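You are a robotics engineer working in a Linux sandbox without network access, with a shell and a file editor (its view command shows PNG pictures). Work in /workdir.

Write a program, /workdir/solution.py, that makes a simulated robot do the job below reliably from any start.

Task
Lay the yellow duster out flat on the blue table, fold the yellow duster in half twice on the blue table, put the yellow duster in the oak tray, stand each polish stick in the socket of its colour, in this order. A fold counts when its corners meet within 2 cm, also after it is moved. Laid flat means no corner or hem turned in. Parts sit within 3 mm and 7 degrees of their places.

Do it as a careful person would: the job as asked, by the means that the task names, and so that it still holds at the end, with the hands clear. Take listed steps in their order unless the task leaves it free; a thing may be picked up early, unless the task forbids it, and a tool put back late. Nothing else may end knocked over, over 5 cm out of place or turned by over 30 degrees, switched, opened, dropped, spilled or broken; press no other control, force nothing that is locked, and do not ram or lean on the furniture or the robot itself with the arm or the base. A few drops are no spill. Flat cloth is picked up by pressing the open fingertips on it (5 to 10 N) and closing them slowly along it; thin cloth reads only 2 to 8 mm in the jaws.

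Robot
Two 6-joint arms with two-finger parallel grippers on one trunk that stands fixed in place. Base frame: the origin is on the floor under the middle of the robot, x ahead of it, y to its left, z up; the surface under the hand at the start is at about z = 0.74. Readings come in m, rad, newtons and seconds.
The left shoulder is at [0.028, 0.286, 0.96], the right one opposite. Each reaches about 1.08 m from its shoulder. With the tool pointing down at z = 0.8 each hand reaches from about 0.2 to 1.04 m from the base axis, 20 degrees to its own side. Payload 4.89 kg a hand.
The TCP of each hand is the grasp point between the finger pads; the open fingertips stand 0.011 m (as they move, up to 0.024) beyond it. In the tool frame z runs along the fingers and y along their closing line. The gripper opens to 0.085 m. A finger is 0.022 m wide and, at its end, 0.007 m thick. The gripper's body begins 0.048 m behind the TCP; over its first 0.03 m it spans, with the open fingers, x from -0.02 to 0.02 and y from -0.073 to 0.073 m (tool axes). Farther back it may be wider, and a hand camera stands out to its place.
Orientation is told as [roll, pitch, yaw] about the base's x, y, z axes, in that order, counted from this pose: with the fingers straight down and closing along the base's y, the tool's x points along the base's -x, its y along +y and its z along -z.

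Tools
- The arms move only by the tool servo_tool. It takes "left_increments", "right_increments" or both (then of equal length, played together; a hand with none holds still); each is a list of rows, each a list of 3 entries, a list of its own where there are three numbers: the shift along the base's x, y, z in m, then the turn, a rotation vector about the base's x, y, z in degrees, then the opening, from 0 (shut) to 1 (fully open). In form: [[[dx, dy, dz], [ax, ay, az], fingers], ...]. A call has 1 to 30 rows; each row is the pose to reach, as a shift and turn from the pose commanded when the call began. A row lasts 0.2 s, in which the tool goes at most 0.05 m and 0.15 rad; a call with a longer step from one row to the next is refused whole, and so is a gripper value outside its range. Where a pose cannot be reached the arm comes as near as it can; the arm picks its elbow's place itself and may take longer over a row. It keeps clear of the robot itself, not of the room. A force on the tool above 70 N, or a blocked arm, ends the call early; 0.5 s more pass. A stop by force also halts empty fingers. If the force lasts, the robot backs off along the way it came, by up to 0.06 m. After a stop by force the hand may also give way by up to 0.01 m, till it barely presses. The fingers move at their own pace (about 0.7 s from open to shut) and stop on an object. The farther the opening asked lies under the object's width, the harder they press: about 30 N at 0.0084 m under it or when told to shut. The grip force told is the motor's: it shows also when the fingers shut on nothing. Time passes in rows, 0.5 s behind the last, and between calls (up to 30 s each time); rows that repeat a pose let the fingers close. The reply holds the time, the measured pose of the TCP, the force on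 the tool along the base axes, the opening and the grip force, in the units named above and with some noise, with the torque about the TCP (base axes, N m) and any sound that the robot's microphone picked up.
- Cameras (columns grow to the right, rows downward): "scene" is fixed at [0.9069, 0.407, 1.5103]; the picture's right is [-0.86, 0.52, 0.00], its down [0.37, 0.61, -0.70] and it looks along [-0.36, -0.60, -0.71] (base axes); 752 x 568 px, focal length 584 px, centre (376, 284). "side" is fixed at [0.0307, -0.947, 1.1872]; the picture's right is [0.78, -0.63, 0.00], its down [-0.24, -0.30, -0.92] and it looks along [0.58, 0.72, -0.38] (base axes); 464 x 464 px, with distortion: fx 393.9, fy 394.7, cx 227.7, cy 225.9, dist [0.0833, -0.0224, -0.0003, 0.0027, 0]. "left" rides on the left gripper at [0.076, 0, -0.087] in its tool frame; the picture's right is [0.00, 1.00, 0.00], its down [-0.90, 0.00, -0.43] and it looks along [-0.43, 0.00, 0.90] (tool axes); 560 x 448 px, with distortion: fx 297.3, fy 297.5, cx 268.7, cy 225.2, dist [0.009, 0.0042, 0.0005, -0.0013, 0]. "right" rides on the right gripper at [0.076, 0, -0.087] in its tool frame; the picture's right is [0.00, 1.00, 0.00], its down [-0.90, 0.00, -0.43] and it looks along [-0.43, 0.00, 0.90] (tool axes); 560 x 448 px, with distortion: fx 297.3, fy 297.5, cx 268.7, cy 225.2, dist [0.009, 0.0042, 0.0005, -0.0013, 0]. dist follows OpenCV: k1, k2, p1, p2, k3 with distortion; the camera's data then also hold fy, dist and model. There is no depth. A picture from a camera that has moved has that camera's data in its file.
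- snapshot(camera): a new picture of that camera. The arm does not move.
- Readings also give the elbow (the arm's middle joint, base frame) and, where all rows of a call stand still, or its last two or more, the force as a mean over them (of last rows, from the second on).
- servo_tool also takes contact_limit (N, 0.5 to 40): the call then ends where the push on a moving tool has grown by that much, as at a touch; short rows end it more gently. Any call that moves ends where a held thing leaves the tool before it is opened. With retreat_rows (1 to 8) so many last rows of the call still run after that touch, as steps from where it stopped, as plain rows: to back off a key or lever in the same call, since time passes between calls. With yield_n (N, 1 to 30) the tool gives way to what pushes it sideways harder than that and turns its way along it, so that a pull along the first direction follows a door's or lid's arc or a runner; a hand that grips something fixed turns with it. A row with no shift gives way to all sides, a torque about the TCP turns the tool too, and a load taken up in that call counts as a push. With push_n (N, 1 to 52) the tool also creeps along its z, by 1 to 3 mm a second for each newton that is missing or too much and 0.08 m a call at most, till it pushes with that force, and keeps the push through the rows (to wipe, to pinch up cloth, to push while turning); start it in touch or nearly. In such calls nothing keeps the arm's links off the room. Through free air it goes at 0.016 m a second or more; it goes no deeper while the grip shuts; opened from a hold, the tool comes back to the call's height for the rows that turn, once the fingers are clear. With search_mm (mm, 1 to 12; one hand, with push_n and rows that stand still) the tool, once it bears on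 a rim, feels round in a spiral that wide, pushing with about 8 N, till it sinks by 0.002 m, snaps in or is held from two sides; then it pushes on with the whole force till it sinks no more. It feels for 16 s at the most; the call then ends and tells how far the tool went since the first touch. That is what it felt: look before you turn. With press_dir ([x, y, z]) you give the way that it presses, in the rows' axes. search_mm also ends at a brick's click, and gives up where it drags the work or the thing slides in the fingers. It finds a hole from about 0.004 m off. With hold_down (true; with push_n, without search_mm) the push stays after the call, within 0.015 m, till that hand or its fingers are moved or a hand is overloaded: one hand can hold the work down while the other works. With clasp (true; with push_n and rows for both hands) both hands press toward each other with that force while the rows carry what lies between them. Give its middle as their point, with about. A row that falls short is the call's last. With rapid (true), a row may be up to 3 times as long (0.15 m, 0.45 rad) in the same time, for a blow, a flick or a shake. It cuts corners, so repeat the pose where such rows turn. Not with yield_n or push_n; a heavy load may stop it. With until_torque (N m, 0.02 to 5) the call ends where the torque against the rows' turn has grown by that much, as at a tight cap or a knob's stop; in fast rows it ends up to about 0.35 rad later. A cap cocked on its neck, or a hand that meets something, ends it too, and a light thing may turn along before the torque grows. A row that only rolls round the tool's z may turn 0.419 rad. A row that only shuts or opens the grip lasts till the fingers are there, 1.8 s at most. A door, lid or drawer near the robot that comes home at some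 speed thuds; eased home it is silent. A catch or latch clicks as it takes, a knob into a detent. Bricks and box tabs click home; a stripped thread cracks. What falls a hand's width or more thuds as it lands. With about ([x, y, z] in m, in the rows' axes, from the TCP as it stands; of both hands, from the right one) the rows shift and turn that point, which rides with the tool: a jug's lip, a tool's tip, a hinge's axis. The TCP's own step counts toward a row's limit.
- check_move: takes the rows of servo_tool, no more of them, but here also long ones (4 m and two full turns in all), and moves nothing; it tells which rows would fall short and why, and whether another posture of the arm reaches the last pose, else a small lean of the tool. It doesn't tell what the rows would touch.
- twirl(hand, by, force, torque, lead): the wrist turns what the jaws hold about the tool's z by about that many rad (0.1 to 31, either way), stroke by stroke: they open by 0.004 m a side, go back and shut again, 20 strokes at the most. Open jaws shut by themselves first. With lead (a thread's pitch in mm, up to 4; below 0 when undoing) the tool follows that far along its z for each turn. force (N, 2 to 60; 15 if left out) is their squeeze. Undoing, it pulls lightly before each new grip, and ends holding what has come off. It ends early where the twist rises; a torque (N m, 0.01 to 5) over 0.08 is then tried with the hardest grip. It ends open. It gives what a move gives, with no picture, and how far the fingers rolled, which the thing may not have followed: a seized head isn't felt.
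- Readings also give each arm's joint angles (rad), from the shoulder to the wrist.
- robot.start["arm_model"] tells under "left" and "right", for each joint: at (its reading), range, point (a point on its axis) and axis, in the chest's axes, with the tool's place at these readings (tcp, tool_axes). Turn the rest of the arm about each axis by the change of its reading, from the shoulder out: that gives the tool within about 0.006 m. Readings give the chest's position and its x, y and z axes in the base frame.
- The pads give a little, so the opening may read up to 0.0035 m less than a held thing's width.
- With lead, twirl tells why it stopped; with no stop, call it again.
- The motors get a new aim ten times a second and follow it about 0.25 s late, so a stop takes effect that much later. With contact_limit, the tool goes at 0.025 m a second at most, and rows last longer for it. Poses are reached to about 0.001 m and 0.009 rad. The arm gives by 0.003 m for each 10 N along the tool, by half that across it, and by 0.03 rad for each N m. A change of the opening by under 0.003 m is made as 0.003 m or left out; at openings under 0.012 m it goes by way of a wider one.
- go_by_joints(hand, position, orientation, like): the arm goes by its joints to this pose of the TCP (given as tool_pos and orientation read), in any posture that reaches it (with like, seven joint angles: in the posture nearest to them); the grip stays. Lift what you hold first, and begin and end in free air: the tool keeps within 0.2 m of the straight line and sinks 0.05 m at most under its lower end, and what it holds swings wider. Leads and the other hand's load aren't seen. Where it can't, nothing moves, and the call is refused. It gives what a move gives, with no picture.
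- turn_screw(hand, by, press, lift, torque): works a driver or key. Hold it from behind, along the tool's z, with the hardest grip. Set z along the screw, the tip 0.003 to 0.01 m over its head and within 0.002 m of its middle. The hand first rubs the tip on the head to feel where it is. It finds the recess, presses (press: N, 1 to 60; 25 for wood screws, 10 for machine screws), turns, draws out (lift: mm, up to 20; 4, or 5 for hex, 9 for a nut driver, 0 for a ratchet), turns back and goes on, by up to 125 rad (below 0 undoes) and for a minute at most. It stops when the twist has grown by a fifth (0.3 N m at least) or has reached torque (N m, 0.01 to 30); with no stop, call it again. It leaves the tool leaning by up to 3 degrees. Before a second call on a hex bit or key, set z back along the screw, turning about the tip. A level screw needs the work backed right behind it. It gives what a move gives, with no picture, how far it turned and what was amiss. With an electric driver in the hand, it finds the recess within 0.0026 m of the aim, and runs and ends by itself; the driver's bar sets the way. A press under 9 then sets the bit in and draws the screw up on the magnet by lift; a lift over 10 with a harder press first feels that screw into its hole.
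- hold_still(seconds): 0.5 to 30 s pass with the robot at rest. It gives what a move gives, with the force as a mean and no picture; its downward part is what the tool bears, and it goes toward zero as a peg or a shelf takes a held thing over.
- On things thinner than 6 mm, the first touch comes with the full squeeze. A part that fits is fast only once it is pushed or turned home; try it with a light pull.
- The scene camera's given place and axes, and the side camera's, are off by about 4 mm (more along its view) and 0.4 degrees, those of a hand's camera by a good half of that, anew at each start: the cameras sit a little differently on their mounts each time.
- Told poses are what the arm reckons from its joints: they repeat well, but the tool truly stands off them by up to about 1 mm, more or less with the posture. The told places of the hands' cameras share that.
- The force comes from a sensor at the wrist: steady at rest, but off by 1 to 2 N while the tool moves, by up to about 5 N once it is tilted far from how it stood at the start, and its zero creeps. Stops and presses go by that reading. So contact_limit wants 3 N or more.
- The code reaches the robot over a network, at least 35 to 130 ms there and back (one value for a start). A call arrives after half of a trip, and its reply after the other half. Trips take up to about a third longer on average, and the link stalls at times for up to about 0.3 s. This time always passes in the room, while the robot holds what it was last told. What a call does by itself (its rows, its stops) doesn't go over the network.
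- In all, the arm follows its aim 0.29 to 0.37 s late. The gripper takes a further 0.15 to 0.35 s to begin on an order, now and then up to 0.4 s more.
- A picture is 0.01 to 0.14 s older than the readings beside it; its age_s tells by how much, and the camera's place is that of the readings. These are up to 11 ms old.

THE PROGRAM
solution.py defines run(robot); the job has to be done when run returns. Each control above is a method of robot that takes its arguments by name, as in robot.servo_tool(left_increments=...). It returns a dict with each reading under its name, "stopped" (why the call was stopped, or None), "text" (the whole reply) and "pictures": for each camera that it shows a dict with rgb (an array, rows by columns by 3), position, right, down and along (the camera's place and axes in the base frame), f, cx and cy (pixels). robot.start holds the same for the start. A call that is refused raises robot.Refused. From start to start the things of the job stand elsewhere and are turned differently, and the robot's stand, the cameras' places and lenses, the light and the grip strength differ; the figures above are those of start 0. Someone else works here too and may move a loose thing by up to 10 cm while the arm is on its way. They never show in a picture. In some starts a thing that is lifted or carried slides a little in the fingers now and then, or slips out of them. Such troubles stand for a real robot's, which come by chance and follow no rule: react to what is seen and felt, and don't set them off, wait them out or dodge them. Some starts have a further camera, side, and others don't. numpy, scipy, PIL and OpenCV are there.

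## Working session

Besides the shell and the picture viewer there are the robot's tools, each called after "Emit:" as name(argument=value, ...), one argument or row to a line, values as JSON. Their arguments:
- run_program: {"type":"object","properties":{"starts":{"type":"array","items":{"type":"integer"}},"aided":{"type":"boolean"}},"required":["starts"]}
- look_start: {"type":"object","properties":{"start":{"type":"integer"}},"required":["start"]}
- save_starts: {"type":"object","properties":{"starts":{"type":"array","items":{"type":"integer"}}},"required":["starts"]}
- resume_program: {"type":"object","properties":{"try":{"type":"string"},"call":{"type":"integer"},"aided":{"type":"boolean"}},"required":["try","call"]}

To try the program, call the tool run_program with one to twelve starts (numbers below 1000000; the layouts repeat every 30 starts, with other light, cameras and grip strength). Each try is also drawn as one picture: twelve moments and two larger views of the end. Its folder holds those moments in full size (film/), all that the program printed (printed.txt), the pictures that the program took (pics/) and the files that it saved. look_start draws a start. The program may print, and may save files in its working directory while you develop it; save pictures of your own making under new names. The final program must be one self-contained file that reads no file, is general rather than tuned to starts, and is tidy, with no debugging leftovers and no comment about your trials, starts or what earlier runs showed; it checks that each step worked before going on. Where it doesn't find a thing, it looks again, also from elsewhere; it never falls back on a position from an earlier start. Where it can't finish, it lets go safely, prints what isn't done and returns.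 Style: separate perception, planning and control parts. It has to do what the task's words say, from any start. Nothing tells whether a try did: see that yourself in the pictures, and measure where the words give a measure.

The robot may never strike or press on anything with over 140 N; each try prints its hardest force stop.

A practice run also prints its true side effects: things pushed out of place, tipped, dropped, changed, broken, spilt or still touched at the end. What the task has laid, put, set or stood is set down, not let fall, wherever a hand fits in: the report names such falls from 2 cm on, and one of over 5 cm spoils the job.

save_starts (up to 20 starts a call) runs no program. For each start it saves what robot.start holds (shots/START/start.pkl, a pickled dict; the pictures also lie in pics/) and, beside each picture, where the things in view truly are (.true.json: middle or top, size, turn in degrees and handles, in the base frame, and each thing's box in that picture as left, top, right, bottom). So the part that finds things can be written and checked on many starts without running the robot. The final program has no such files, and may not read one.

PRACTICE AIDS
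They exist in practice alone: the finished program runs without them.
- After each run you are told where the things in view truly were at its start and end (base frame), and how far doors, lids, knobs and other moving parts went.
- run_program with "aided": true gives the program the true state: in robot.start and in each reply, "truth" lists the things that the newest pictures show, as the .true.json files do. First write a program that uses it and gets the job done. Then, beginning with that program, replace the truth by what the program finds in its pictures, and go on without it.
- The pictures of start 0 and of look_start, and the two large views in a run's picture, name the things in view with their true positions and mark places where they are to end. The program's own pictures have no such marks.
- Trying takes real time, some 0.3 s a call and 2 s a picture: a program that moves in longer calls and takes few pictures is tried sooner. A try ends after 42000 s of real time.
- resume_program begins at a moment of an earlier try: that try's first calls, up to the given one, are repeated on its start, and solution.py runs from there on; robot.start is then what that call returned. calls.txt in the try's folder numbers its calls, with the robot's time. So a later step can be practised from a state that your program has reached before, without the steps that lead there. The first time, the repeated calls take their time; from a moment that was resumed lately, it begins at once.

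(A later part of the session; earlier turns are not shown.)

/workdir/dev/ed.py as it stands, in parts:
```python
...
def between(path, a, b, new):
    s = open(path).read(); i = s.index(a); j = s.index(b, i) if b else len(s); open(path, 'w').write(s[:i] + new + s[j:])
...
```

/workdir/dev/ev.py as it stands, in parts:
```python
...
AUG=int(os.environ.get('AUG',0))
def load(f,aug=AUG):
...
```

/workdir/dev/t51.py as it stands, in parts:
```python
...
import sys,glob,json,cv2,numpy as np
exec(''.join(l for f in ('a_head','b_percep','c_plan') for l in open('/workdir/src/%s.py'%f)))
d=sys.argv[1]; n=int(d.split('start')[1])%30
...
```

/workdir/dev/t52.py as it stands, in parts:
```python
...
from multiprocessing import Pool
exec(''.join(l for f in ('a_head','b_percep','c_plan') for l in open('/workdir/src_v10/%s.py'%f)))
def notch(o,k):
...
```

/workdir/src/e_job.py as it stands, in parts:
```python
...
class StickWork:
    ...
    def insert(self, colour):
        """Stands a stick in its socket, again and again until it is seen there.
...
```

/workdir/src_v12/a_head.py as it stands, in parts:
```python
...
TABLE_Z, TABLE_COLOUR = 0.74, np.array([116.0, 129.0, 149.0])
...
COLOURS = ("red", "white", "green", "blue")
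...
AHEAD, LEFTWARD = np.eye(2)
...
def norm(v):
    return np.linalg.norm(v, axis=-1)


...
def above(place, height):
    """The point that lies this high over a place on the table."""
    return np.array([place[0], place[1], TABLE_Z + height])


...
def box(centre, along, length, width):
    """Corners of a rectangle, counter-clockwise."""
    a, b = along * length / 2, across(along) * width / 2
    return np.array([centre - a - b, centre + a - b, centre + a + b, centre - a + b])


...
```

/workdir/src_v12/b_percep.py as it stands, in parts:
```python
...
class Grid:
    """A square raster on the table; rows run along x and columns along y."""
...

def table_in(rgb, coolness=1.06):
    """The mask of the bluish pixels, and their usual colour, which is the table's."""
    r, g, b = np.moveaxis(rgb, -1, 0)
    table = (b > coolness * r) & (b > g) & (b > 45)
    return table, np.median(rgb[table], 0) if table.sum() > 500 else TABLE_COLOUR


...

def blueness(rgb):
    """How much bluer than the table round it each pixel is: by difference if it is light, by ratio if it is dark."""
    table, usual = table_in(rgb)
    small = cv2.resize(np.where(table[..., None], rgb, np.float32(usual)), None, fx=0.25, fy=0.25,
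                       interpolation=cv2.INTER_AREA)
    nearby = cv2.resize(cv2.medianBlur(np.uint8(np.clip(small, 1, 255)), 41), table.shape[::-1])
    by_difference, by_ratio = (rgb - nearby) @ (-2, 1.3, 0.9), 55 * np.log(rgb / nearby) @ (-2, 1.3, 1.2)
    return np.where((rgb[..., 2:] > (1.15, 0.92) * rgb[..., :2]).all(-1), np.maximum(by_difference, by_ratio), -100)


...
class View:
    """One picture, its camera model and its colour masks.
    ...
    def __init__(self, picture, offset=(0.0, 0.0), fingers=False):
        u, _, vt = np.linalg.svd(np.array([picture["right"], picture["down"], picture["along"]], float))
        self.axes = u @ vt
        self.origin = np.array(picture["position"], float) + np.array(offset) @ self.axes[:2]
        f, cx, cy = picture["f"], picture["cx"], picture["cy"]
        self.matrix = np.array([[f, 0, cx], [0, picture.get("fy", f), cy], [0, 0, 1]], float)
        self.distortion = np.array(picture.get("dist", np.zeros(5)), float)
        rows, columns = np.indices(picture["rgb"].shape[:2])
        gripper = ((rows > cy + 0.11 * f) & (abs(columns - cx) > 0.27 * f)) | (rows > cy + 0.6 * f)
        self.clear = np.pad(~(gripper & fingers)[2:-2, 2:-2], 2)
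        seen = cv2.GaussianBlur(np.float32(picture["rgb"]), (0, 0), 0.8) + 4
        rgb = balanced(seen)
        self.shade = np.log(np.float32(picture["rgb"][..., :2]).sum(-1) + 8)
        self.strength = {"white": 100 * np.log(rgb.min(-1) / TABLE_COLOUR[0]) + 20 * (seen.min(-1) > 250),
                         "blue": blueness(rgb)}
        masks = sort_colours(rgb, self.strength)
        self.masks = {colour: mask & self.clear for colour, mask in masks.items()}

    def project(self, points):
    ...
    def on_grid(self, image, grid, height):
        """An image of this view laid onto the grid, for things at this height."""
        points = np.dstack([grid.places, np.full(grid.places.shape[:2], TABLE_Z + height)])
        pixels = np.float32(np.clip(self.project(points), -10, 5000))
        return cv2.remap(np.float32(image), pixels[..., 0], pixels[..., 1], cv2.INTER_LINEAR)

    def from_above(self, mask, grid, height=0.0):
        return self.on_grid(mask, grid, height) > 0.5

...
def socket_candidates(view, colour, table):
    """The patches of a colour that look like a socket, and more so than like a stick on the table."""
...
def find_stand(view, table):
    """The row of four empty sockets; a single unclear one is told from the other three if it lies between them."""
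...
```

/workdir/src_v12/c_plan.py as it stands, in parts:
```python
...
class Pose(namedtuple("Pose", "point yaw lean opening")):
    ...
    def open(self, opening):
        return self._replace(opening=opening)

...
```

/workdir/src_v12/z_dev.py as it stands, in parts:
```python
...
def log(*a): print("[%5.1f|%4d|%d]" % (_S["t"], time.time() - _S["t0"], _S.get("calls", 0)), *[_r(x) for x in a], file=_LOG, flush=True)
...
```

Emit:
run_program(
  starts=[462,463,464,465,466,467,468,469,470,471,472,473],
)

```text
start 462: the program ran to its end; ended at 957 s after 422 calls; force stops 0; side effects: none; picture: runs/094_start462/film.png
truly, at the start (base frame, m): yellow duster middle [0.472, 0.135, 0.758], its own corners [[0.522, 0.191, 0.741], [0.537, 0.054, 0.741], [0.408, 0.136, 0.772], [0.431, 0.213, 0.741]], 36% lying open; blue table top [0.698, -0.155, 0.74], turned -90.0 degrees; duster tray top [0.523, -0.447, 0.745], turned -97.0 degrees; red polish stick middle [0.822, 0.18, 0.77], turned 157.0 degrees; white polish stick middle [0.72, 0.099, 0.77], turned 89.0 degrees; green polish stick middle [0.619, 0.252, 0.77], turned -54.0 degrees; blue polish stick middle [0.764, 0.2, 0.77], turned -19.0 degrees; polish stick stand middle [0.688, -0.445, 0.754], turned -90.0 degrees; oak tray middle [0.523, -0.447, 0.754], turned -97.0 degrees
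truly, at the end (base frame, m): yellow duster middle [0.518, -0.447, 0.749], its own corners [[0.452, -0.378, 0.747], [0.459, -0.369, 0.747], [0.457, -0.368, 0.748], [0.457, -0.374, 0.75]], 27% lying open; blue table top [0.698, -0.155, 0.74], turned -90.0 degrees; duster tray top [0.523, -0.447, 0.745], turned -97.0 degrees; red polish stick middle [0.688, -0.373, 0.778], turned 160.0 degrees; white polish stick middle [0.688, -0.42, 0.778], turned 81.0 degrees; green polish stick middle [0.688, -0.468, 0.778], turned -56.0 degrees; blue polish stick middle [0.688, -0.517, 0.778], turned -19.0 degrees; oak tray middle [0.523, -0.447, 0.754], turned -97.0 degrees; polish stick stand middle [0.688, -0.445, 0.754], turned -90.0 degrees
truly, parts that move: door lever turns from 0 (shut) to 40 (open) degrees: -0 at the start, -0 to -0 on the way, -0 at the end
Done: the duster is folded and in the tray, and the sticks stand in their sockets.

start 463: the program ran to its end; ended at 689 s after 318 calls; force stops 0; side effects: none; picture: runs/094_start463/film.png
truly, at the start (base frame, m): yellow duster middle [0.597, 0.033, 0.758], its own corners [[0.653, 0.084, 0.741], [0.634, -0.061, 0.741], [0.556, 0.036, 0.781], [0.587, 0.124, 0.744]], 34% lying open; blue table top [0.748, -0.255, 0.74], turned -90.0 degrees; duster tray top [0.567, -0.542, 0.745], turned -96.0 degrees; red polish stick middle [0.838, 0.003, 0.77], turned -131.0 degrees; white polish stick middle [0.79, 0.078, 0.77], turned -132.0 degrees; green polish stick middle [0.689, 0.074, 0.77], turned 126.0 degrees; blue polish stick middle [0.671, 0.158, 0.77], turned -138.0 degrees; oak tray middle [0.567, -0.542, 0.754], turned -96.0 degrees; polish stick stand middle [0.738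, -0.545, 0.754], turned -90.0 degrees
truly, at the end (base frame, m): yellow duster middle [0.562, -0.542, 0.749], its own corners [[0.497, -0.47, 0.746], [0.501, -0.469, 0.753], [0.5, -0.463, 0.752], [0.503, -0.465, 0.75]], 27% lying open; blue table top [0.748, -0.255, 0.74], turned -90.0 degrees; duster tray top [0.567, -0.542, 0.745], turned -96.0 degrees; red polish stick middle [0.739, -0.472, 0.778], turned -131.0 degrees; white polish stick middle [0.738, -0.522, 0.778], turned -131.0 degrees; green polish stick middle [0.739, -0.569, 0.778], turned 124.0 degrees; blue polish stick middle [0.738, -0.617, 0.778], turned -139.0 degrees; oak tray middle [0.567, -0.542, 0.754], turned -96.0 degrees
Done: the duster is folded and in the tray, and the sticks stand in their sockets.

start 464: the program ran to its end; ended at 722 s after 320 calls; force stops 0; side effects: none; picture: runs/094_start464/film.png
truly, at the start (base frame, m): yellow duster middle [0.584, -0.005, 0.76], its own corners [[0.58, 0.074, 0.741], [0.693, -0.043, 0.741], [0.545, -0.015, 0.772], [0.527, 0.062, 0.741]], 35% lying open; blue table top [0.798, -0.205, 0.74], turned -90.0 degrees; duster tray top [0.604, -0.529, 0.745], turned -85.0 degrees; red polish stick middle [0.811, 0.217, 0.77], turned 144.0 degrees; white polish stick middle [0.797, -0.039, 0.77], turned -9.0 degrees; green polish stick middle [0.811, 0.009, 0.77], turned -97.0 degrees; blue polish stick middle [0.885, -0.091, 0.77], turned -39.0 degrees; oak tray middle [0.604, -0.529, 0.754], turned -85.0 degrees; polish stick stand middle [0.788, -0.495, 0.754], turned -90.0 degrees
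truly, at the end (base frame, m): yellow duster middle [0.609, -0.53, 0.749], its own corners [[0.541, -0.462, 0.75], [0.543, -0.456, 0.748], [0.545, -0.457, 0.747], [0.544, -0.46, 0.746]], 27% lying open; blue table top [0.798, -0.205, 0.74], turned -90.0 degrees; duster tray top [0.604, -0.529, 0.745], turned -85.0 degrees; red polish stick middle [0.789, -0.423, 0.778], turned 144.0 degrees; white polish stick middle [0.788, -0.47, 0.778], turned -10.0 degrees; green polish stick middle [0.789, -0.519, 0.778], turned -97.0 degrees; blue polish stick middle [0.788, -0.566, 0.778], turned -39.0 degrees; oak tray middle [0.604, -0.529, 0.754], turned -85.0 degrees
Done: the duster is folded and in the tray, and the sticks stand in their sockets.

start 465: the program ran to its end; ended at 853 s after 401 calls; force stops 0; side effects: none; picture: runs/094_start465/film.png
truly, at the start (base frame, m): yellow duster middle [0.478, 0.253, 0.762], its own corners [[0.495, 0.328, 0.741], [0.563, 0.192, 0.743], [0.401, 0.243, 0.777], [0.436, 0.341, 0.741]], 30% lying open; blue table top [0.698, -0.005, 0.74], turned -90.0 degrees; duster tray top [0.493, -0.238, 0.745], turned -94.0 degrees; red polish stick middle [0.807, 0.317, 0.77], turned 101.0 degrees; white polish stick middle [0.794, 0.236, 0.77], turned -46.0 degrees; green polish stick middle [0.785, 0.389, 0.77], turned -8.0 degrees; blue polish stick middle [0.711, 0.376, 0.77], turned -98.0 degrees; oak tray middle [0.493, -0.238, 0.754], turned -94.0 degrees; polish stick stand middle [0.688, -0.295, 0.754], turned -90.0 degrees
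truly, at the end (base frame, m): yellow duster middle [0.492, -0.245, 0.749], its own corners [[0.429, -0.171, 0.75], [0.434, -0.168, 0.748], [0.431, -0.168, 0.746], [0.428, -0.174, 0.746]], 27% lying open; blue table top [0.698, -0.005, 0.74], turned -90.0 degrees; duster tray top [0.493, -0.238, 0.745], turned -94.0 degrees; red polish stick middle [0.688, -0.223, 0.778], turned 101.0 degrees; white polish stick middle [0.688, -0.272, 0.778], turned -46.0 degrees; green polish stick middle [0.689, -0.32, 0.778], turned -9.0 degrees; blue polish stick middle [0.688, -0.367, 0.778], turned -99.0 degrees
The duster did not come out truly folded.
Done: the duster is folded and in the tray, and the sticks stand in their sockets.

start 466: the program ran to its end; ended at 682 s after 327 calls; force stops 0; side effects: none; picture: runs/094_start466/film.png
truly, at the start (base frame, m): yellow duster middle [0.676, -0.016, 0.755], its own corners [[0.703, 0.059, 0.741], [0.761, -0.072, 0.741], [0.624, -0.02, 0.774], [0.628, 0.049, 0.741]], 37% lying open; blue table top [0.848, -0.255, 0.74], turned -90.0 degrees; duster tray top [0.659, -0.493, 0.745], turned -90.0 degrees; red polish stick middle [0.848, 0.073, 0.77], turned 2.0 degrees; white polish stick middle [0.809, -0.075, 0.77], turned 45.0 degrees; green polish stick middle [0.943, 0.15, 0.77], turned 56.0 degrees; blue polish stick middle [0.92, -0.044, 0.77], turned 124.0 degrees; oak tray middle [0.659, -0.493, 0.754], turned -90.0 degrees; polish stick stand middle [0.838, -0.545, 0.754], turned -90.0 degrees
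truly, at the end (base frame, m): yellow duster middle [0.657, -0.495, 0.749], its own corners [[0.587, -0.425, 0.751], [0.591, -0.422, 0.749], [0.59, -0.423, 0.748], [0.591, -0.428, 0.746]], 27% lying open; blue table top [0.848, -0.255, 0.74], turned -90.0 degrees; duster tray top [0.659, -0.493, 0.745], turned -90.0 degrees; red polish stick middle [0.838, -0.473, 0.778], turned 3.0 degrees; white polish stick middle [0.838, -0.52, 0.778], turned 49.0 degrees; green polish stick middle [0.839, -0.569, 0.778], turned 56.0 degrees; blue polish stick middle [0.838, -0.616, 0.778], turned 121.0 degrees; oak tray middle [0.659, -0.493, 0.754], turned -90.0 degrees
A stick slipped out of the fingers; it is looked for and taken again.
Done: the duster is folded and in the tray, and the sticks stand in their sockets.

start 467: the program ran to its end; ended at 650 s after 317 calls; force stops 0; side effects: none; picture: runs/094_start467/film.png
truly, at the start (base frame, m): yellow duster middle [0.526, 0.129, 0.756], its own corners [[0.556, 0.213, 0.742], [0.607, 0.066, 0.741], [0.456, 0.131, 0.75], [0.486, 0.214, 0.741]], 37% lying open; blue table top [0.698, -0.105, 0.74], turned -90.0 degrees; duster tray top [0.531, -0.332, 0.745], turned -90.0 degrees; red polish stick middle [0.715, 0.077, 0.77], turned -50.0 degrees; white polish stick middle [0.791, 0.108, 0.77], turned -143.0 degrees; green polish stick middle [0.747, 0.195, 0.77], turned -133.0 degrees; blue polish stick middle [0.693, 0.234, 0.77], turned -48.0 degrees; oak tray middle [0.531, -0.332, 0.754], turned -90.0 degrees; polish stick stand middle [0.688, -0.395, 0.754], turned -90.0 degrees
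truly, at the end (base frame, m): yellow duster middle [0.527, -0.336, 0.749], its own corners [[0.456, -0.27, 0.755], [0.461, -0.265, 0.752], [0.458, -0.267, 0.747], [0.457, -0.269, 0.746]], 28% lying open; blue table top [0.698, -0.105, 0.74], turned -90.0 degrees; duster tray top [0.531, -0.332, 0.745], turned -90.0 degrees; red polish stick middle [0.688, -0.323, 0.778], turned -54.0 degrees; white polish stick middle [0.688, -0.37, 0.778], turned -145.0 degrees; green polish stick middle [0.689, -0.419, 0.778], turned -123.0 degrees; blue polish stick middle [0.689, -0.467, 0.778], turned -51.0 degrees; oak tray middle [0.531, -0.332, 0.754], turned -90.0 degrees
A stick slipped out of the fingers; it is looked for and taken again.
Done: the duster is folded and in the tray, and the sticks stand in their sockets.

start 468: the program ran to its end; ended at 1499 s after 600 calls; force stops 0; side effects: none; picture: runs/094_start468/film.png
truly, at the start (base frame, m): yellow duster middle [0.592, 0.196, 0.756], its own corners [[0.636, 0.254, 0.741], [0.654, 0.117, 0.741], [0.543, 0.203, 0.758], [0.564, 0.272, 0.741]], 36% lying open; blue table top [0.798, -0.055, 0.74], turned -90.0 degrees; duster tray top [0.581, -0.349, 0.745], turned -93.0 degrees; red polish stick middle [0.769, 0.074, 0.77], turned 71.0 degrees; white polish stick middle [0.626, 0.339, 0.77], turned 174.0 degrees; green polish stick middle [0.654, 0.044, 0.77], turned 56.0 degrees; blue polish stick middle [0.816, 0.331, 0.77], turned -61.0 degrees; polish stick stand middle [0.788, -0.345, 0.754], turned -90.0 degrees; oak tray middle [0.581, -0.349, 0.754], turned -93.0 degrees
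truly, at the end (base frame, m): yellow duster middle [0.579, -0.351, 0.749], its own corners [[0.511, -0.276, 0.753], [0.518, -0.276, 0.746], [0.509, -0.284, 0.746], [0.509, -0.284, 0.753]], 26% lying open; blue table top [0.798, -0.055, 0.74], turned -90.0 degrees; duster tray top [0.581, -0.349, 0.745], turned -93.0 degrees; red polish stick middle [0.789, -0.273, 0.778], turned 71.0 degrees; white polish stick middle [0.788, -0.32, 0.778], turned 173.0 degrees; green polish stick middle [0.788, -0.368, 0.778], turned 56.0 degrees; blue polish stick middle [0.788, -0.417, 0.778], turned -61.0 degrees; oak tray middle [0.581, -0.349, 0.754], turned -93.0 degrees
The duster did not come out truly folded.
The duster did not come out truly folded.
Done: the duster is folded and in the tray, and the sticks stand in their sockets.

start 469: the program ran to its end; ended at 636 s after 309 calls; force stops 0; side effects: none; picture: runs/094_start469/film.png
truly, at the start (base frame, m): yellow duster middle [0.578, 0.098, 0.757], its own corners [[0.622, 0.159, 0.741], [0.639, 0.02, 0.741], [0.536, 0.099, 0.78], [0.534, 0.18, 0.741]], 35% lying open; blue table top [0.698, -0.155, 0.74], turned -90.0 degrees; duster tray top [0.506, -0.451, 0.745], turned -79.0 degrees; red polish stick middle [0.834, 0.266, 0.77], turned 13.0 degrees; white polish stick middle [0.773, 0.183, 0.77], turned -106.0 degrees; green polish stick middle [0.659, 0.271, 0.77], turned 123.0 degrees; blue polish stick middle [0.846, 0.024, 0.77], turned 50.0 degrees; oak tray middle [0.506, -0.451, 0.754], turned -79.0 degrees; polish stick stand middle [0.688, -0.445, 0.754], turned -90.0 degrees
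truly, at the end (base frame, m): yellow duster middle [0.501, -0.453, 0.749], its own corners [[0.421, -0.399, 0.752], [0.424, -0.393, 0.749], [0.423, -0.395, 0.748], [0.426, -0.397, 0.746]], 27% lying open; blue table top [0.698, -0.155, 0.74], turned -90.0 degrees; duster tray top [0.506, -0.451, 0.745], turned -79.0 degrees; red polish stick middle [0.688, -0.373, 0.778], turned 12.0 degrees; white polish stick middle [0.688, -0.421, 0.778], turned -104.0 degrees; green polish stick middle [0.688, -0.468, 0.778], turned 124.0 degrees; blue polish stick middle [0.688, -0.516, 0.778], turned 51.0 degrees; oak tray middle [0.506, -0.451, 0.754], turned -79.0 degrees; polish stick stand middle [0.688, -0.444, 0.754], turned -90.0 degrees
truly, parts that move: door lever turns from 0 (shut) to 40 (open) degrees: -0 at the start, -0 to -0 on the way, -0 at the end
Done: the duster is folded and in the tray, and the sticks stand in their sockets.

start 470: the program ran to its end; ended at 2110 s after 859 calls; force stops 0; side effects: none; picture: runs/094_start470/film.png
truly, at the start (base frame, m): yellow duster middle [0.422, 0.202, 0.758], its own corners [[0.493, 0.262, 0.746], [0.456, 0.099, 0.741], [0.38, 0.213, 0.79], [0.399, 0.28, 0.741]], 34% lying open; blue table top [0.648, -0.105, 0.74], turned -90.0 degrees; duster tray top [0.455, -0.336, 0.745], turned -82.0 degrees; red polish stick middle [0.629, 0.119, 0.77], turned 38.0 degrees; white polish stick middle [0.738, 0.212, 0.77], turned -51.0 degrees; green polish stick middle [0.77, 0.059, 0.77], turned 168.0 degrees; blue polish stick middle [0.673, 0.033, 0.77], turned 98.0 degrees; oak tray middle [0.455, -0.336, 0.754], turned -82.0 degrees; polish stick stand middle [0.638,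 -0.395, 0.754], turned -90.0 degrees
truly, at the end (base frame, m): yellow duster middle [0.451, -0.335, 0.749], its own corners [[0.377, -0.272, 0.749], [0.378, -0.27, 0.75], [0.376, -0.274, 0.751], [0.374, -0.277, 0.748]], 27% lying open; blue table top [0.648, -0.105, 0.74], turned -90.0 degrees; duster tray top [0.455, -0.336, 0.745], turned -82.0 degrees; red polish stick middle [0.638, -0.324, 0.778], turned 36.0 degrees; white polish stick middle [0.638, -0.37, 0.778], turned -51.0 degrees; green polish stick middle [0.639, -0.419, 0.778], turned 169.0 degrees; blue polish stick middle [0.638, -0.466, 0.778], turned 98.0 degrees; oak tray middle [0.455, -0.336, 0.754], turned -82.0 degrees; polish stick stand middle [0.638, -0.395, 0.754], turned -90.0 degrees
The duster did not come out truly folded.
The duster did not come out truly folded.
Done: the duster is folded and in the tray, and the sticks stand in their sockets.

start 471: the program ran to its end; ended at 65 s after 42 calls; force stops 0; side effects: none; picture: runs/094_start471/film.png
truly, at the start (base frame, m): yellow duster middle [0.456, 0.145, 0.758], its own corners [[0.505, 0.198, 0.741], [0.517, 0.066, 0.741], [0.404, 0.154, 0.772], [0.429, 0.22, 0.741]], 35% lying open; blue table top [0.698, -0.105, 0.74], turned -90.0 degrees; duster tray top [0.524, -0.312, 0.745], turned -98.0 degrees; red polish stick middle [0.776, -0.013, 0.77], turned -79.0 degrees; white polish stick middle [0.578, -0.034, 0.77], turned -114.0 degrees; green polish stick middle [0.832, 0.256, 0.77], turned 6.0 degrees; blue polish stick middle [0.702, 0.341, 0.77], turned -57.0 degrees; oak tray middle [0.524, -0.312, 0.754], turned -98.0 degrees; polish stick stand middle [0.688, -0.395,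 0.754], turned -90.0 degrees
truly, at the end (base frame, m): yellow duster middle [0.456, 0.145, 0.758], its own corners [[0.505, 0.198, 0.741], [0.517, 0.066, 0.741], [0.404, 0.154, 0.772], [0.429, 0.22, 0.741]], 35% lying open; blue table top [0.698, -0.105, 0.74], turned -90.0 degrees; duster tray top [0.524, -0.312, 0.745], turned -98.0 degrees; red polish stick middle [0.776, -0.013, 0.77], turned -79.0 degrees; white polish stick middle [0.578, -0.034, 0.77], turned -114.0 degrees; green polish stick middle [0.832, 0.256, 0.77], turned 6.0 degrees; blue polish stick middle [0.702, 0.341, 0.77], turned -57.0 degrees; oak tray middle [0.524, -0.312, 0.754], turned -98.0 degrees
truly, parts that move: door lever turns from 0 (shut) to 40 (open) degrees: -0 at the start, -0 to -0 on the way, -0 at the end
Stopped because the stand was not found: the duster is not folded and in the tray and the sticks are not all in their sockets.

start 472: the program ran to its end; ended at 669 s after 316 calls; force stops 0; side effects: none; picture: runs/094_start472/film.png
truly, at the start (base frame, m): yellow duster middle [0.52, -0.004, 0.759], its own corners [[0.582, 0.039, 0.741], [0.554, -0.099, 0.741], [0.48, 0.003, 0.791], [0.507, 0.075, 0.741]], 31% lying open; blue table top [0.748, -0.255, 0.74], turned -90.0 degrees; duster tray top [0.536, -0.569, 0.745], turned -94.0 degrees; red polish stick middle [0.721, -0.058, 0.77], turned 165.0 degrees; white polish stick middle [0.839, 0.014, 0.77], turned 119.0 degrees; green polish stick middle [0.737, 0.145, 0.77], turned -117.0 degrees; blue polish stick middle [0.881, -0.174, 0.77], turned -71.0 degrees; polish stick stand middle [0.738, -0.545, 0.754], turned -90.0 degrees; oak tray middle [0.536, -0.569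, 0.754], turned -94.0 degrees
truly, at the end (base frame, m): yellow duster middle [0.53, -0.569, 0.749], its own corners [[0.468, -0.494, 0.751], [0.462, -0.5, 0.752], [0.46, -0.506, 0.746], [0.469, -0.496, 0.747]], 27% lying open; blue table top [0.748, -0.255, 0.74], turned -90.0 degrees; duster tray top [0.536, -0.569, 0.745], turned -94.0 degrees; red polish stick middle [0.738, -0.473, 0.778], turned 167.0 degrees; white polish stick middle [0.738, -0.52, 0.778], turned -66.0 degrees; green polish stick middle [0.739, -0.569, 0.778], turned -124.0 degrees; blue polish stick middle [0.739, -0.617, 0.778], turned -72.0 degrees; oak tray middle [0.536, -0.569, 0.754], turned -94.0 degrees
A stick slipped out of the fingers; it is looked for and taken again.
Done: the duster is folded and in the tray, and the sticks stand in their sockets.

start 473: the program ran to its end; ended at 1021 s after 453 calls; force stops 0; side effects: none; picture: runs/094_start473/film.png
truly, at the start (base frame, m): yellow duster middle [0.528, 0.192, 0.756], its own corners [[0.578, 0.254, 0.741], [0.6, 0.12, 0.741], [0.479, 0.199, 0.77], [0.498, 0.257, 0.741]], 36% lying open; blue table top [0.748, -0.105, 0.74], turned -90.0 degrees; duster tray top [0.537, -0.317, 0.745], turned -90.0 degrees; red polish stick middle [0.844, 0.163, 0.77], turned -162.0 degrees; white polish stick middle [0.751, 0.166, 0.77], turned -9.0 degrees; green polish stick middle [0.832, 0.1, 0.77], turned 41.0 degrees; blue polish stick middle [0.665, 0.337, 0.77], turned -72.0 degrees; polish stick stand middle [0.738, -0.395, 0.754], turned -90.0 degrees; oak tray middle [0.537, -0.317, 0.754], turned -90.0 degrees
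truly, at the end (base frame, m): yellow duster middle [0.539, -0.321, 0.75], its own corners [[0.474, -0.249, 0.749], [0.474, -0.246, 0.751], [0.471, -0.252, 0.752], [0.472, -0.253, 0.746]], 25% lying open; blue table top [0.748, -0.105, 0.74], turned -90.0 degrees; duster tray top [0.537, -0.317, 0.745], turned -90.0 degrees; red polish stick middle [0.738, -0.323, 0.778], turned -169.0 degrees; white polish stick middle [0.738, -0.37, 0.778], turned -9.0 degrees; green polish stick middle [0.739, -0.419, 0.778], turned 34.0 degrees; blue polish stick middle [0.739, -0.466, 0.778], turned -75.0 degrees; oak tray middle [0.537, -0.317, 0.754], turned -90.0 degrees
truly, parts that move: door lever turns from 0 (shut) to 40 (open) degrees: -0 at the start, -0 to -0 on the way, -0 at the end
The duster did not come out truly folded.
A stick slipped out of the fingers; it is looked for and taken again.
Done: the duster is folded and in the tray, and the sticks stand in their sockets.
```

```bash
cd /workdir; cat > dev/t53.py <<'E'
import sys,glob,json,cv2,numpy as np
exec(''.join(l for f in ('a_head','b_percep','c_plan') for l in open('/workdir/src/%s.py'%f)))
table=box(np.array([.704,-.105]),AHEAD,.668,1.21); P=np.array([.688,-.395]); ims=[]
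for f in sorted(glob.glob('runs/094_start471/pics/*.png')):
    p=json.load(open(f[:-3]+'json')); p['rgb']=cv2.imread(f)[...,::-1].copy(); v=View(p,fingers=f.endswith('t.png'))
    x,y=v.project(above(P,.02))
    if not(0<x<v.clear.shape[1] and 0<y<v.clear.shape[0]): continue
    print(f[-14:],round(p['position'][2]-.74,2),bool(find_stand(v,table)),{c:[round(float(s.fit),2) for s in socket_candidates(v,c,table) if norm(s.place-P)<.1][:2] for c in COLOURS})
    g=Grid(P,.12,.0008); im=np.uint8(v.on_grid(p['rgb'],g,.02))[...,::-1][70:230]; m=im*0
    for c,k in zip(COLOURS+('warm',),((0,0,255),(255,255,255),(0,255,0),(255,0,0),(0,90,120))): m[v.from_above(v.masks[c],g,.02)[70:230]]=k
    im=np.vstack([im,m]); cv2.putText(im,f[-14:-4],(2,12),0,.45,(255,255,255),1); ims.append(im)
ims=ims[-10:]; ims+=[ims[0]*0]*(-len(ims)%5); cv2.imwrite('v/a.jpg',np.vstack([np.hstack(ims[i:i+5]) for i in range(0,len(ims),5)]))
E
python3 dev/t53.py
```

```text
/000_right.png 0.38 True {'red': [0.89], 'white': [], 'green': [0.95], 'blue': [0.8, 0.78]}
/000_scene.png 1.44 True {'red': [0.87], 'white': [0.83, 0.73], 'green': [0.82], 'blue': [0.9, 0.85]}
s/000_side.png 0.46 True {'red': [0.93], 'white': [0.94, 0.79], 'green': [0.95], 'blue': [0.96, 0.95]}
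/007_right.png 0.49 False {'red': [], 'white': [0.91, 0.85], 'green': [0.95], 'blue': []}
/010_right.png 0.5 False {'red': [], 'white': [0.83, 0.76], 'green': [0.84], 'blue': [0.84]}
/017_right.png 0.49 False {'red': [0.98], 'white': [0.78, 0.78], 'green': [], 'blue': []}
/019_right.png 0.5 False {'red': [], 'white': [], 'green': [], 'blue': []}
/020_scene.png 1.44 True {'red': [0.86], 'white': [0.83, 0.75], 'green': [0.82], 'blue': [0.93, 0.84]}
/027_right.png 0.5 False {'red': [], 'white': [], 'green': [], 'blue': []}
/030_right.png 0.5 True {'red': [0.92], 'white': [], 'green': [0.87], 'blue': [0.82, 0.77]}
s/037_left.png 0.39 False {'red': [], 'white': [], 'green': [], 'blue': []}
s/040_left.png 0.4 False {'red': [], 'white': [], 'green': [], 'blue': []}
/047_right.png 0.4 False {'red': [0.96], 'white': [0.8], 'green': [0.87], 'blue': []}
/049_right.png 0.4 False {'red': [], 'white': [], 'green': [], 'blue': []}
```

View /workdir/v/a.jpg

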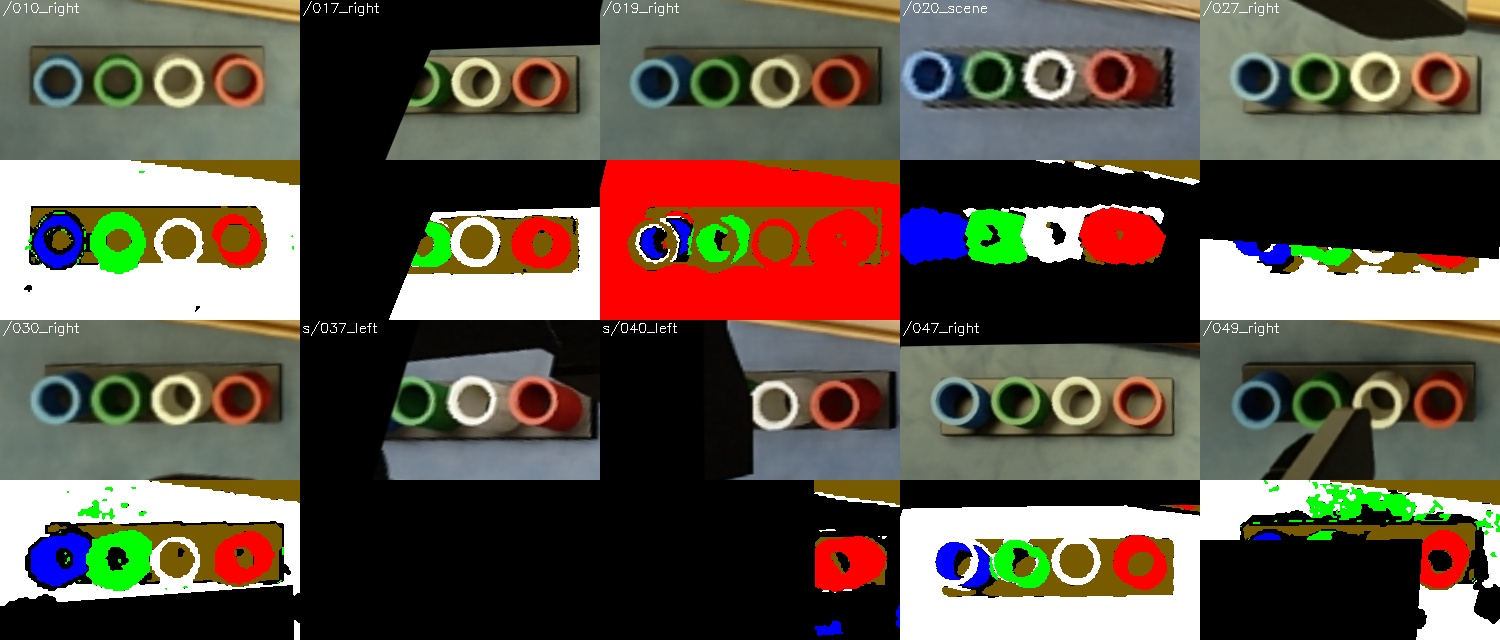

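```bash
cd /workdir && cat > dev/t54.py <<'E'
# true table colour per start and camera
import sys,glob,json,cv2,numpy as np,pickle
from multiprocessing import Pool
TOP={}
for n in range(30): TOP[n]=next(t['top'] for f in glob.glob('shots/%d/pics/*.true.json'%n) for t in json.load(open(f))['things'] if t['name']=='blue table')
def on_table(p,n,shape,step=4):
    r,c=np.mgrid[0:shape[0]:step,0:shape[1]:step]; ray=((c-p['cx'])/p['f'])[...,None]*p['right']+((r-p['cy'])/p['f'])[...,None]*p['down']+p['along']
    q=np.array(p['position'])+ray*((.74-p['position'][2])/np.minimum(ray[...,2],-1e-3))[...,None]
    return (abs(q[...,0]-TOP[n][0])<.31)&(abs(q[...,1]-TOP[n][1])<.58)
def one(d):
    s=int(d.split('start')[-1].split('/')[-1]); out=[]
    for f in sorted(glob.glob(d+'/pics/0[01]*.png')):
        if 'side' in f: continue
        p=json.load(open(f[:-3]+'json')); im=cv2.imread(f)[...,::-1]; m=on_table(p,s%30,im.shape); px=im[::4,::4][m]; px=px[px.max(1)>35]
        if m.mean()>.08: out.append((s,f.split('_')[-1][:-4],f,np.median(px,0)+4,m.mean()))
    return out
if __name__=='__main__':
    ds={int(d.split('start')[-1].split('/')[-1]):d for d in glob.glob('shots/*')+sorted(glob.glob('runs/0[6-9]*'))}
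    R=sum(Pool(8).map(one,ds.values()),[]); C={}
    for s,c,f,k,a in R: C.setdefault((s,c),[]).append(np.log(k[2]/k[:2]))
    M={k:np.median(v,0) for k,v in C.items()}
    for cams in (('left','right'),('scene',)):
        A=np.array([v for k,v in M.items() if k[1] in cams]); print(cams,len(A),'b/r',np.percentile(A[:,0],[0,1,5,50,95,99,100]).round(2),'b/g',np.percentile(A[:,1],[0,1,5,50,95,99,100]).round(2),'sd',A.std(0).round(3))
    for k in sorted(M,key=lambda k:M[k].sum())[:6]+sorted(M,key=lambda k:M[k].sum())[-3:]: print(k,M[k].round(2),np.ptp(C[k],axis=0).round(2))
E
python3 dev/t54.py; sed -n 1,200p dev/ev.py | cut -c1-220
```

```text
('left', 'right') 508 b/r [-0.06  0.03  0.09  0.2   0.29  0.33  0.36] b/g [-0.14 -0.    0.03  0.1   0.16  0.18  0.2 ] sd [0.063 0.038]
('scene',) 254 b/r [0.04 0.08 0.1  0.21 0.3  0.34 0.39] b/g [0.03 0.03 0.06 0.11 0.16 0.19 0.21] sd [0.059 0.033]
(471, 'right') [-0.06 -0.14] [0.09 0.08]
(1036, 'right') [-0.01 -0.03] [0. 0.]
(0, 'right') [ 0.02 -0.02] [0. 0.]
(29, 'right') [ 0.01 -0.  ] [0. 0.]
(1026, 'right') [ 0.02 -0.01] [0. 0.]
(1050, 'right') [ 0.04 -0.02] [0. 0.]
(1075, 'scene') [0.35 0.2 ] [0. 0.]
(1052, 'left') [0.36 0.2 ] [0. 0.]
(219, 'scene') [0.39 0.21] [0. 0.]
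# perception evaluation over saved starts (and logged runs): python3 dev/ev.py shots|RUN...
import sys,glob,json,os; import cv2,numpy as np
from multiprocessing import Pool
cv2.setNumThreads(1)
exec(open('src/a_head.py').read()+open('src/b_percep.py').read())
TB={}; ORDER={}
for n in range(30):
    for f in glob.glob('shots/%d/pics/*.true.json'%n):
        for t in json.load(open(f))['things']:
            if t['name']=='blue table': TB[n]=np.array(t['top'][:2])
AUG=int(os.environ.get('AUG',0))
def load(f,aug=AUG):
    d=json.load(open(f[:-4]+'.json')); d['rgb']=cv2.imread(f)[...,::-1].copy()
    if aug:
        import zlib; g=np.random.default_rng(zlib.crc32(f.encode())+aug); x=np.float32(d['rgb']); m=(x[...,2]>1.03*x[...,0])&(x[...,2]>45); u=np.median(x[m],0) if m.sum()>500 else np.array([115,128,147.])
        br,tint,ex=g.uniform(.08,.45),g.uniform(-.13,.04),np.exp(g.uniform(np.log(75),np.log(180))); want=ex*np.exp([-br/2-tint/2,0,br/2-tint/2])
        d['rgb']=np.uint8(np.clip(x*want/u,0,255))
    T=d.get('truth') if 'runs' in f else json.load(open(f[:-4]+'.true.json'))['things']
    n=int(f.split('start')[1].split('/')[0]) if 'runs' in f else int(f.split('/')[1])
    return View(d,fingers=True),{t['name']:t for t in T or []},box(TB[n%30]+[.006,0],AHEAD,.668,1.21),d['rgb']
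def seen(v,pts,others,most=.6):
    p=np.int32(v.project(pts)); h,w=v.clear.shape
    if (p<6).any() or (p>[w-7,h-7]).any() or norm(v.slant(pts.mean(0)[:2]))>most: return False
    s=v.silhouette(pts)
    if (grown(s,3)&~v.clear).any(): return False
    return not any((v.silhouette(o)&s).sum()>.04*s.sum() for o in others)
def one(f):
    v,T,table,_=load(f); R=[]
    if not T: return R
    S={c:T[c+' polish stick'] for c in COLOURS if c+' polish stick' in T}
    B={c:standing_stick(np.array(t['centre'][:2]),t['centre'][2]-.77) for c,t in S.items()}
    held=any(t['centre'][2]>.79 for t in S.values())
    st=T.get('polish stick stand'); mid=np.array(st['centre'][:2]) if st else table.mean(0)+[-.01,-.29]; al=toward(np.radians(st['yaw'] if st else -90))
    stand=Stand(mid,al,{c:mid+al*(k-1.5)*SOCKET_PITCH for k,c in enumerate(COLOURS)}); hgt=v.origin[2]-.74
    cl=T.get('yellow duster'); aloft=cl and cl['top_z']>.83
    if aloft: return R
    inn={c:c in S and norm(stand.sockets[c]-S[c]['centre'][:2])<.005 and S[c]['centre'][2]<.785 for c in COLOURS}
    for c in COLOURS:
        if not held and not inn[c]:
            s=find_stick(v,c,table,stand); e=norm(s.place-S[c]['centre'][:2]) if s and c in S else 9
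            near=cl and c in S and norm(np.array(cl['centre'][:2])-S[c]['centre'][:2])<.16
            if s and (e>.014 or (s.axis is not None)!=(S[c].get('tilt',0)>40)): R.append(('stick',c,'FALSE',s.fit,s.place,e))
            elif c in S and not near and seen(v,B[c],[b for k,b in B.items() if k!=c]): R.append(('stick',c,'ok' if s else 'miss',s.fit if s else 0,np.array(S[c]['centre'][:2]),e))
        if hgt<.42:
            s=find_socket(v,c,table); e=norm(s.place-stand.sockets[c]) if s else 9
            if s and e>.012: R.append(('socket',c,'FALSE',s.fit,s.place,e))
            elif st and seen(v,filled_socket(stand.sockets[c]),[b for k,b in B.items() if k!=c or not inn[c]],.15 if inn[c] else .35) and not (held and inn[c]):
                R.append(('filled' if inn[c] else 'socket',c,'miss' if not s else 'ok' if s.filled==inn[c] else 'STATE',s.fit if s else 0,stand.sockets[c],e))
    if st and not held and not any(inn.values()) and hgt<.45 and seen(v,np.vstack([socket_ring(p) for p in stand.sockets.values()]),B.values(),.45):
        s=find_stand(v,table); e=max(norm(s.sockets[c]-stand.sockets[c]) for c in COLOURS) if s else 9; R.append(('stand','','miss' if not s else 'ok' if e<.012 else 'FALSE',1,mid,e))
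    if (t:=T.get('oak tray')) and not held:
        c=np.array(t['centre'][:2]); pts=np.array([above(p,h) for p in box(c,toward(np.radians(t['yaw'])),.22,.22) for h in (0,.028)])
        s=find_tray(v,table); e=norm(s.place-c) if s else 9
        if s and e>.015 or seen(v,pts,B.values(),.45): R.append(('tray','','miss' if not s else 'ok' if e<.015 else 'FALSE',1,c,e))
    if cl and 'runs' in f and .28<hgt and norm(v.slant(np.array(cl['centre'][:2])))<.3:
        t=T.get('oak tray') or T.get('duster tray'); tray=Tray(np.array(t.get('centre',t.get('top'))[:2]),toward(np.radians(t['yaw']))) if t else Tray(np.zeros(2),AHEAD)
        a,b=find_cloth(v,table,tray),find_cloth(load(f,0)[0],table,tray) if AUG else None
        if not a or b and b.whole:
            e=max(np.abs([depth_in(b.points,p) for p in a.points[::3]]).max(),np.abs([depth_in(a.points,p) for p in b.points[::3]]).max()) if a else 9
            R.append(('cloth','','miss' if not a else 'ok' if e<.006 else 'FALSE',1,np.array(cl['centre'][:2]),e))
    return [(f,*r) for r in R]
def crops(bad,out='v/a.jpg',half=.06):
    ims=[]
    for f,kind,c,res,fit,p,e in bad[:24]:
        v,T,_,rgb=load(f); h=.22 if kind=='cloth' else .16 if kind in('tray','stand') else half; g=Grid(p,h,h/75)
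        im=np.uint8(v.on_grid(rgb,g,.028))[...,::-1].copy(); o=(im*.25).astype(np.uint8)
        for k,col in(('warm',(40,90,140)),('white',(255,255,255)),('yellow',(0,255,255)),('red',(0,0,255)),('green',(0,255,0)),('blue',(255,120,0))): o[v.from_above(v.masks[k]&(k!='blue' or v.strength[k]>16),g,.028)]=col
        im=np.hstack([im,o]); cv2.putText(im,'%s %s %s %s'%(f.split('/')[1][-4:]+('' if 'shots' in f else f.split('/')[2][:4]),kind,c,res),(2,12),0,.42,(0,255,255),1); ims.append(im)
    if not ims: return
    ims+=[ims[0]*0]*(-len(ims)%4); cv2.imwrite(out,np.vstack([np.hstack(ims[i:i+4]) for i in range(0,len(ims),4)]))
if __name__=='__main__':
    fs=[f for a in sys.argv[1:] for h in HANDS for f in sorted(glob.glob('shots/*/pics/000_%s.png'%h if a=='shots' else 'runs/%s_start*/p*_%s.png'%(a,h)))]
    fs=fs[::int(os.environ.get('EVERY',1))]
    R=[r for rs in Pool().map(one,fs,8) for r in rs]
    for key in sorted({r[1:3] for r in R}):
        X=[r for r in R if r[1:3]==key]; ok=[r for r in X if r[3]=='ok']
        print(*key,{k:sum(r[3]==k for r in X) for k in ('ok','miss','FALSE','STATE') if any(r[3]==k for r in X)},'fit',np.percentile([r[4] for r in ok],[0,5,50]).round(2) if ok else '','err',np.percentile([r[6]*1e3 for r
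    import pickle; bad=[r for r in R if r[3]!='ok']; pickle.dump(R,open('dev/ev.pkl','wb'))
    seenk=set(); U=[r for r in bad if (k:=(r[0].split('/')[1],*r[1:4])) not in seenk and not seenk.add(k)]
    crops(U[::max(1,len(U)//24)])
```

```bash
cd /workdir && rm -rf src_v13 && cp -r src src_v13 && python3 - <<'E'
import sys; sys.path.insert(0,'dev')
from ed import *
s=open('dev/ev.py').read()
s=s.replace("exec(open('src/a_head.py').read()+open('src/b_percep.py').read())","SRC=os.environ.get('SRC','src'); exec(open(SRC+'/a_head.py').read()+open(SRC+'/b_percep.py').read())")
s=s.replace("        d['rgb']=np.uint8(np.clip(x*want/u,0,255))","        if aug>1: a=g.uniform(0,6.28); w=np.array([-.2+.3*np.cos(a),-.1+.15*np.cos(a)+.2*np.sin(a),0]); want=np.exp(w-w.mean()+np.log(u).mean())\n        d['rgb']=np.uint8(np.clip(x*want/u,0,255))")
i=s.index("    for key in sorted({r[1:3]"); j=s.index("    import pickle")
s=s[:i]+"    print(SRC,AUG,'; '.join('%s %s '%key+'/'.join(str(sum(r[3]==k for r in R if r[1:3]==key)) for k in ('ok','miss','FALSE','STATE')) for key in sorted({r[1:3] for r in R})).replace('/0/0;',';').replace('/0;',';'))\n"+s[j:]
open('dev/ev.py','w').write(s)
between(P,"def table_in(rgb, coolness=1.06):","def blueness(rgb):",'''def table_in(rgb):
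    """The mask of the bluish pixels, and their usual colour, which is the table's."""
    r, g, b = np.moveaxis(rgb, -1, 0)
    table = (b > 1.06 * r) & (b > g) & (b > 45)
    return table, np.median(rgb[table], 0) if table.sum() > 500 else TABLE_COLOUR


def balanced(rgb):
    """The picture with most of its colour cast and exposure taken out; not all, since sheen pales the table too.

    Whatever the cast, the table is the coolest wide area; wood and cloth are far warmer.
    """
    pixels = rgb[::3, ::3].reshape(-1, 3)
    coolness = np.log(pixels) @ (-1, -1, 2)
    possible = (pixels.max(1) > 45) & (coolness > -0.55)
    if possible.mean() < 0.05:
        return rgb
    table = possible & (abs(coolness - np.percentile(coolness[possible], 75)) < 0.25)
    return rgb * np.float32(TABLE_COLOUR / np.median(pixels[table], 0)) ** 0.75


''')
E
python3 dev/t53.py | cut -c1-30 | tr '\n' ';'; echo; for a in 0 2; do for s in src_v13 src; do AUG=$a SRC=$s EVERY=2 python3 dev/ev.py shots 074 082 091; done; done
```

```text
/000_right.png 0.38 True {'red;/000_scene.png 1.44 True {'red;s/000_side.png 0.46 True {'red;/007_right.png 0.49 True {'red;/010_right.png 0.5 True {'red';/017_right.png 0.49 False {'re;/019_right.png 0.5 True {'red';/020_scene.png 1.44 True {'red;/027_right.png 0.5 False {'red;/030_right.png 0.5 True {'red';s/037_left.png 0.39 False {'re;s/040_left.png 0.4 False {'red;/047_right.png 0.4 True {'red';/049_right.png 0.4 False {'red;
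src_v13 0 filled blue 17; filled green 17; filled red 13; filled white 18; socket blue 115; socket green 130; socket red 70/0/1; socket white 92/1/1; stand  58; stick blue 125/0/3; stick green 143; stick red 133; stick white 122; tray  39/0/0/0
src 0 filled blue 17; filled green 17; filled red 13; filled white 18; socket blue 115/0/1; socket green 130; socket red 70/0/1; socket white 92/1/1; stand  58; stick blue 125/0/3; stick green 143; stick red 133; stick white 122; tray  39/0/0/0
src_v13 2 cloth  290/35/13; filled blue 17; filled green 16/1; filled red 13; filled white 13/4/0/1; socket blue 81/33/4; socket green 112/18/5; socket red 58/12/1; socket white 70/21/14; stand  44/8/6; stick blue 121/3/21; stick green 130/10/8; stick red 131/2; stick white 96/26; tray  35/4/0/0
Still running in the background as job /tmp/bash_jobs.1000/5b55c0d9ae76 (pid 14096).
```

```bash
cd /workdir && tail -n 1 /tmp/bash_jobs.1000/5b55c0d9ae76/stdout; cat > dev/t55.py <<'E'
# table from start views and start+survey views, old against new balance
import sys,glob,json,cv2,numpy as np
from multiprocessing import Pool
sys.path.insert(0,'dev'); from t54 import TOP
NS={}
for s in ('src_v13','src'): NS[s]={}; exec(open(s+'/a_head.py').read()+open(s+'/b_percep.py').read(),NS[s])
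def one(d):
    cv2.setNumThreads(1); s=int(d.split('start')[-1].split('/')[-1]); P=[]
    for f in [f for f in sorted(glob.glob(d+'/pics/0[01]*.png')) if 'side' not in f][:7]:
        p=json.load(open(f[:-3]+'json')); p['rgb']=cv2.imread(f)[...,::-1].copy(); P.append((f,p))
    out=[]
    for N in NS.values():
        V=[(f,N['View'](p,fingers=f.endswith('t.png'))) for f,p in P]; true=N['box'](np.array(TOP[s%30][:2])+[.006,0],N['AHEAD'],.668,1.21)
        for vs in ([v for f,v in V if '/000_' in f],[v for f,v in V if f.endswith('t.png')]):
            t=N['find_table'](vs); out.append(9 if t is None else abs(t-true).max())
    return s,*out
if __name__=='__main__':
    R=np.array(Pool().map(one,sorted(glob.glob('runs/08[389]_*')+glob.glob('runs/09[34]_*'))))
    for k,n in enumerate(('old first','old survey','new first','new survey'),1): print(n,np.percentile(R[:,k],[50,90,100]).round(3),[(int(r[0]),round(float(r[k]),2)) for r in R[np.argsort(-R[:,k])[:5]]])
E
time python3 dev/t55.py
```

```text
src 2 cloth  329/1/8; filled blue 17; filled green 17; filled red 13; filled white 17/0/0/1; socket blue 113/2/1; socket green 130; socket red 67/3; socket white 90/3/4; stand  54/4; stick blue 125/0/5; stick green 143; stick red 133; stick white 119/3/1; tray  39/0/0/0
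old first [0.034 0.212 0.845] [(457, 0.85), (326, 0.34), (316, 0.32), (467, 0.31), (331, 0.24)]
old survey [0.01  0.021 0.42 ] [(471, 0.42), (326, 0.1), (457, 0.1), (316, 0.08), (467, 0.07)]
new first [0.034 0.212 0.845] [(457, 0.85), (326, 0.34), (316, 0.32), (467, 0.31), (331, 0.24)]
new survey [0.01  0.017 0.102] [(326, 0.1), (457, 0.1), (316, 0.08), (467, 0.07), (331, 0.03)]
real	0m30.919s
user	0m54.571s
sys	0m2.893s
```

```bash
cd /workdir && cat > dev/t56.py <<'E'
import sys,glob,json,cv2,numpy as np
from multiprocessing import Pool
NS={}
for s in ('src_v13','src'): NS[s]={}; exec(open(s+'/a_head.py').read()+open(s+'/b_percep.py').read(),NS[s])
def one(f):
    cv2.setNumThreads(1); x=cv2.GaussianBlur(np.float32(cv2.imread(f)[...,::-1]),(0,0),.8)+4
    a,b=(np.log(N['balanced'](x)[9,9]/x[9,9]) for N in NS.values()); d=b-a
    return np.ptp(d),abs(d.mean()),f
if __name__=='__main__':
    R=Pool().map(one,[f for k in ('089','093','094') for f in glob.glob('runs/%s_*/pics/*t.png'%k) if 'start471' not in f],20)
    for k in (0,1): print(len(R),np.percentile([r[k] for r in R],[50,95,99,100]).round(3),[(r[2][14:-4],round(float(r[k]),2)) for r in sorted(R,key=lambda r:-r[k])[:5]])
E
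python3 dev/t56.py; python3 dev/build.py final && awk 'length>120' solution.py | wc -l; cp solution.py solution_v14.py
```

```text
2832 [0.001 0.005 0.011 0.107] [('461/pics/034_left', 0.11), ('451/pics/048_right', 0.03), ('451/pics/218_right', 0.02), ('467/pics/259_right', 0.02), ('459/pics/311_right', 0.02)]
2832 [0.001 0.011 0.022 0.203] [('461/pics/034_left', 0.2), ('369/pics/062_right', 0.06), ('369/pics/245_right', 0.05), ('451/pics/048_right', 0.05), ('467/pics/263_right', 0.05)]
2052 lines
0
```

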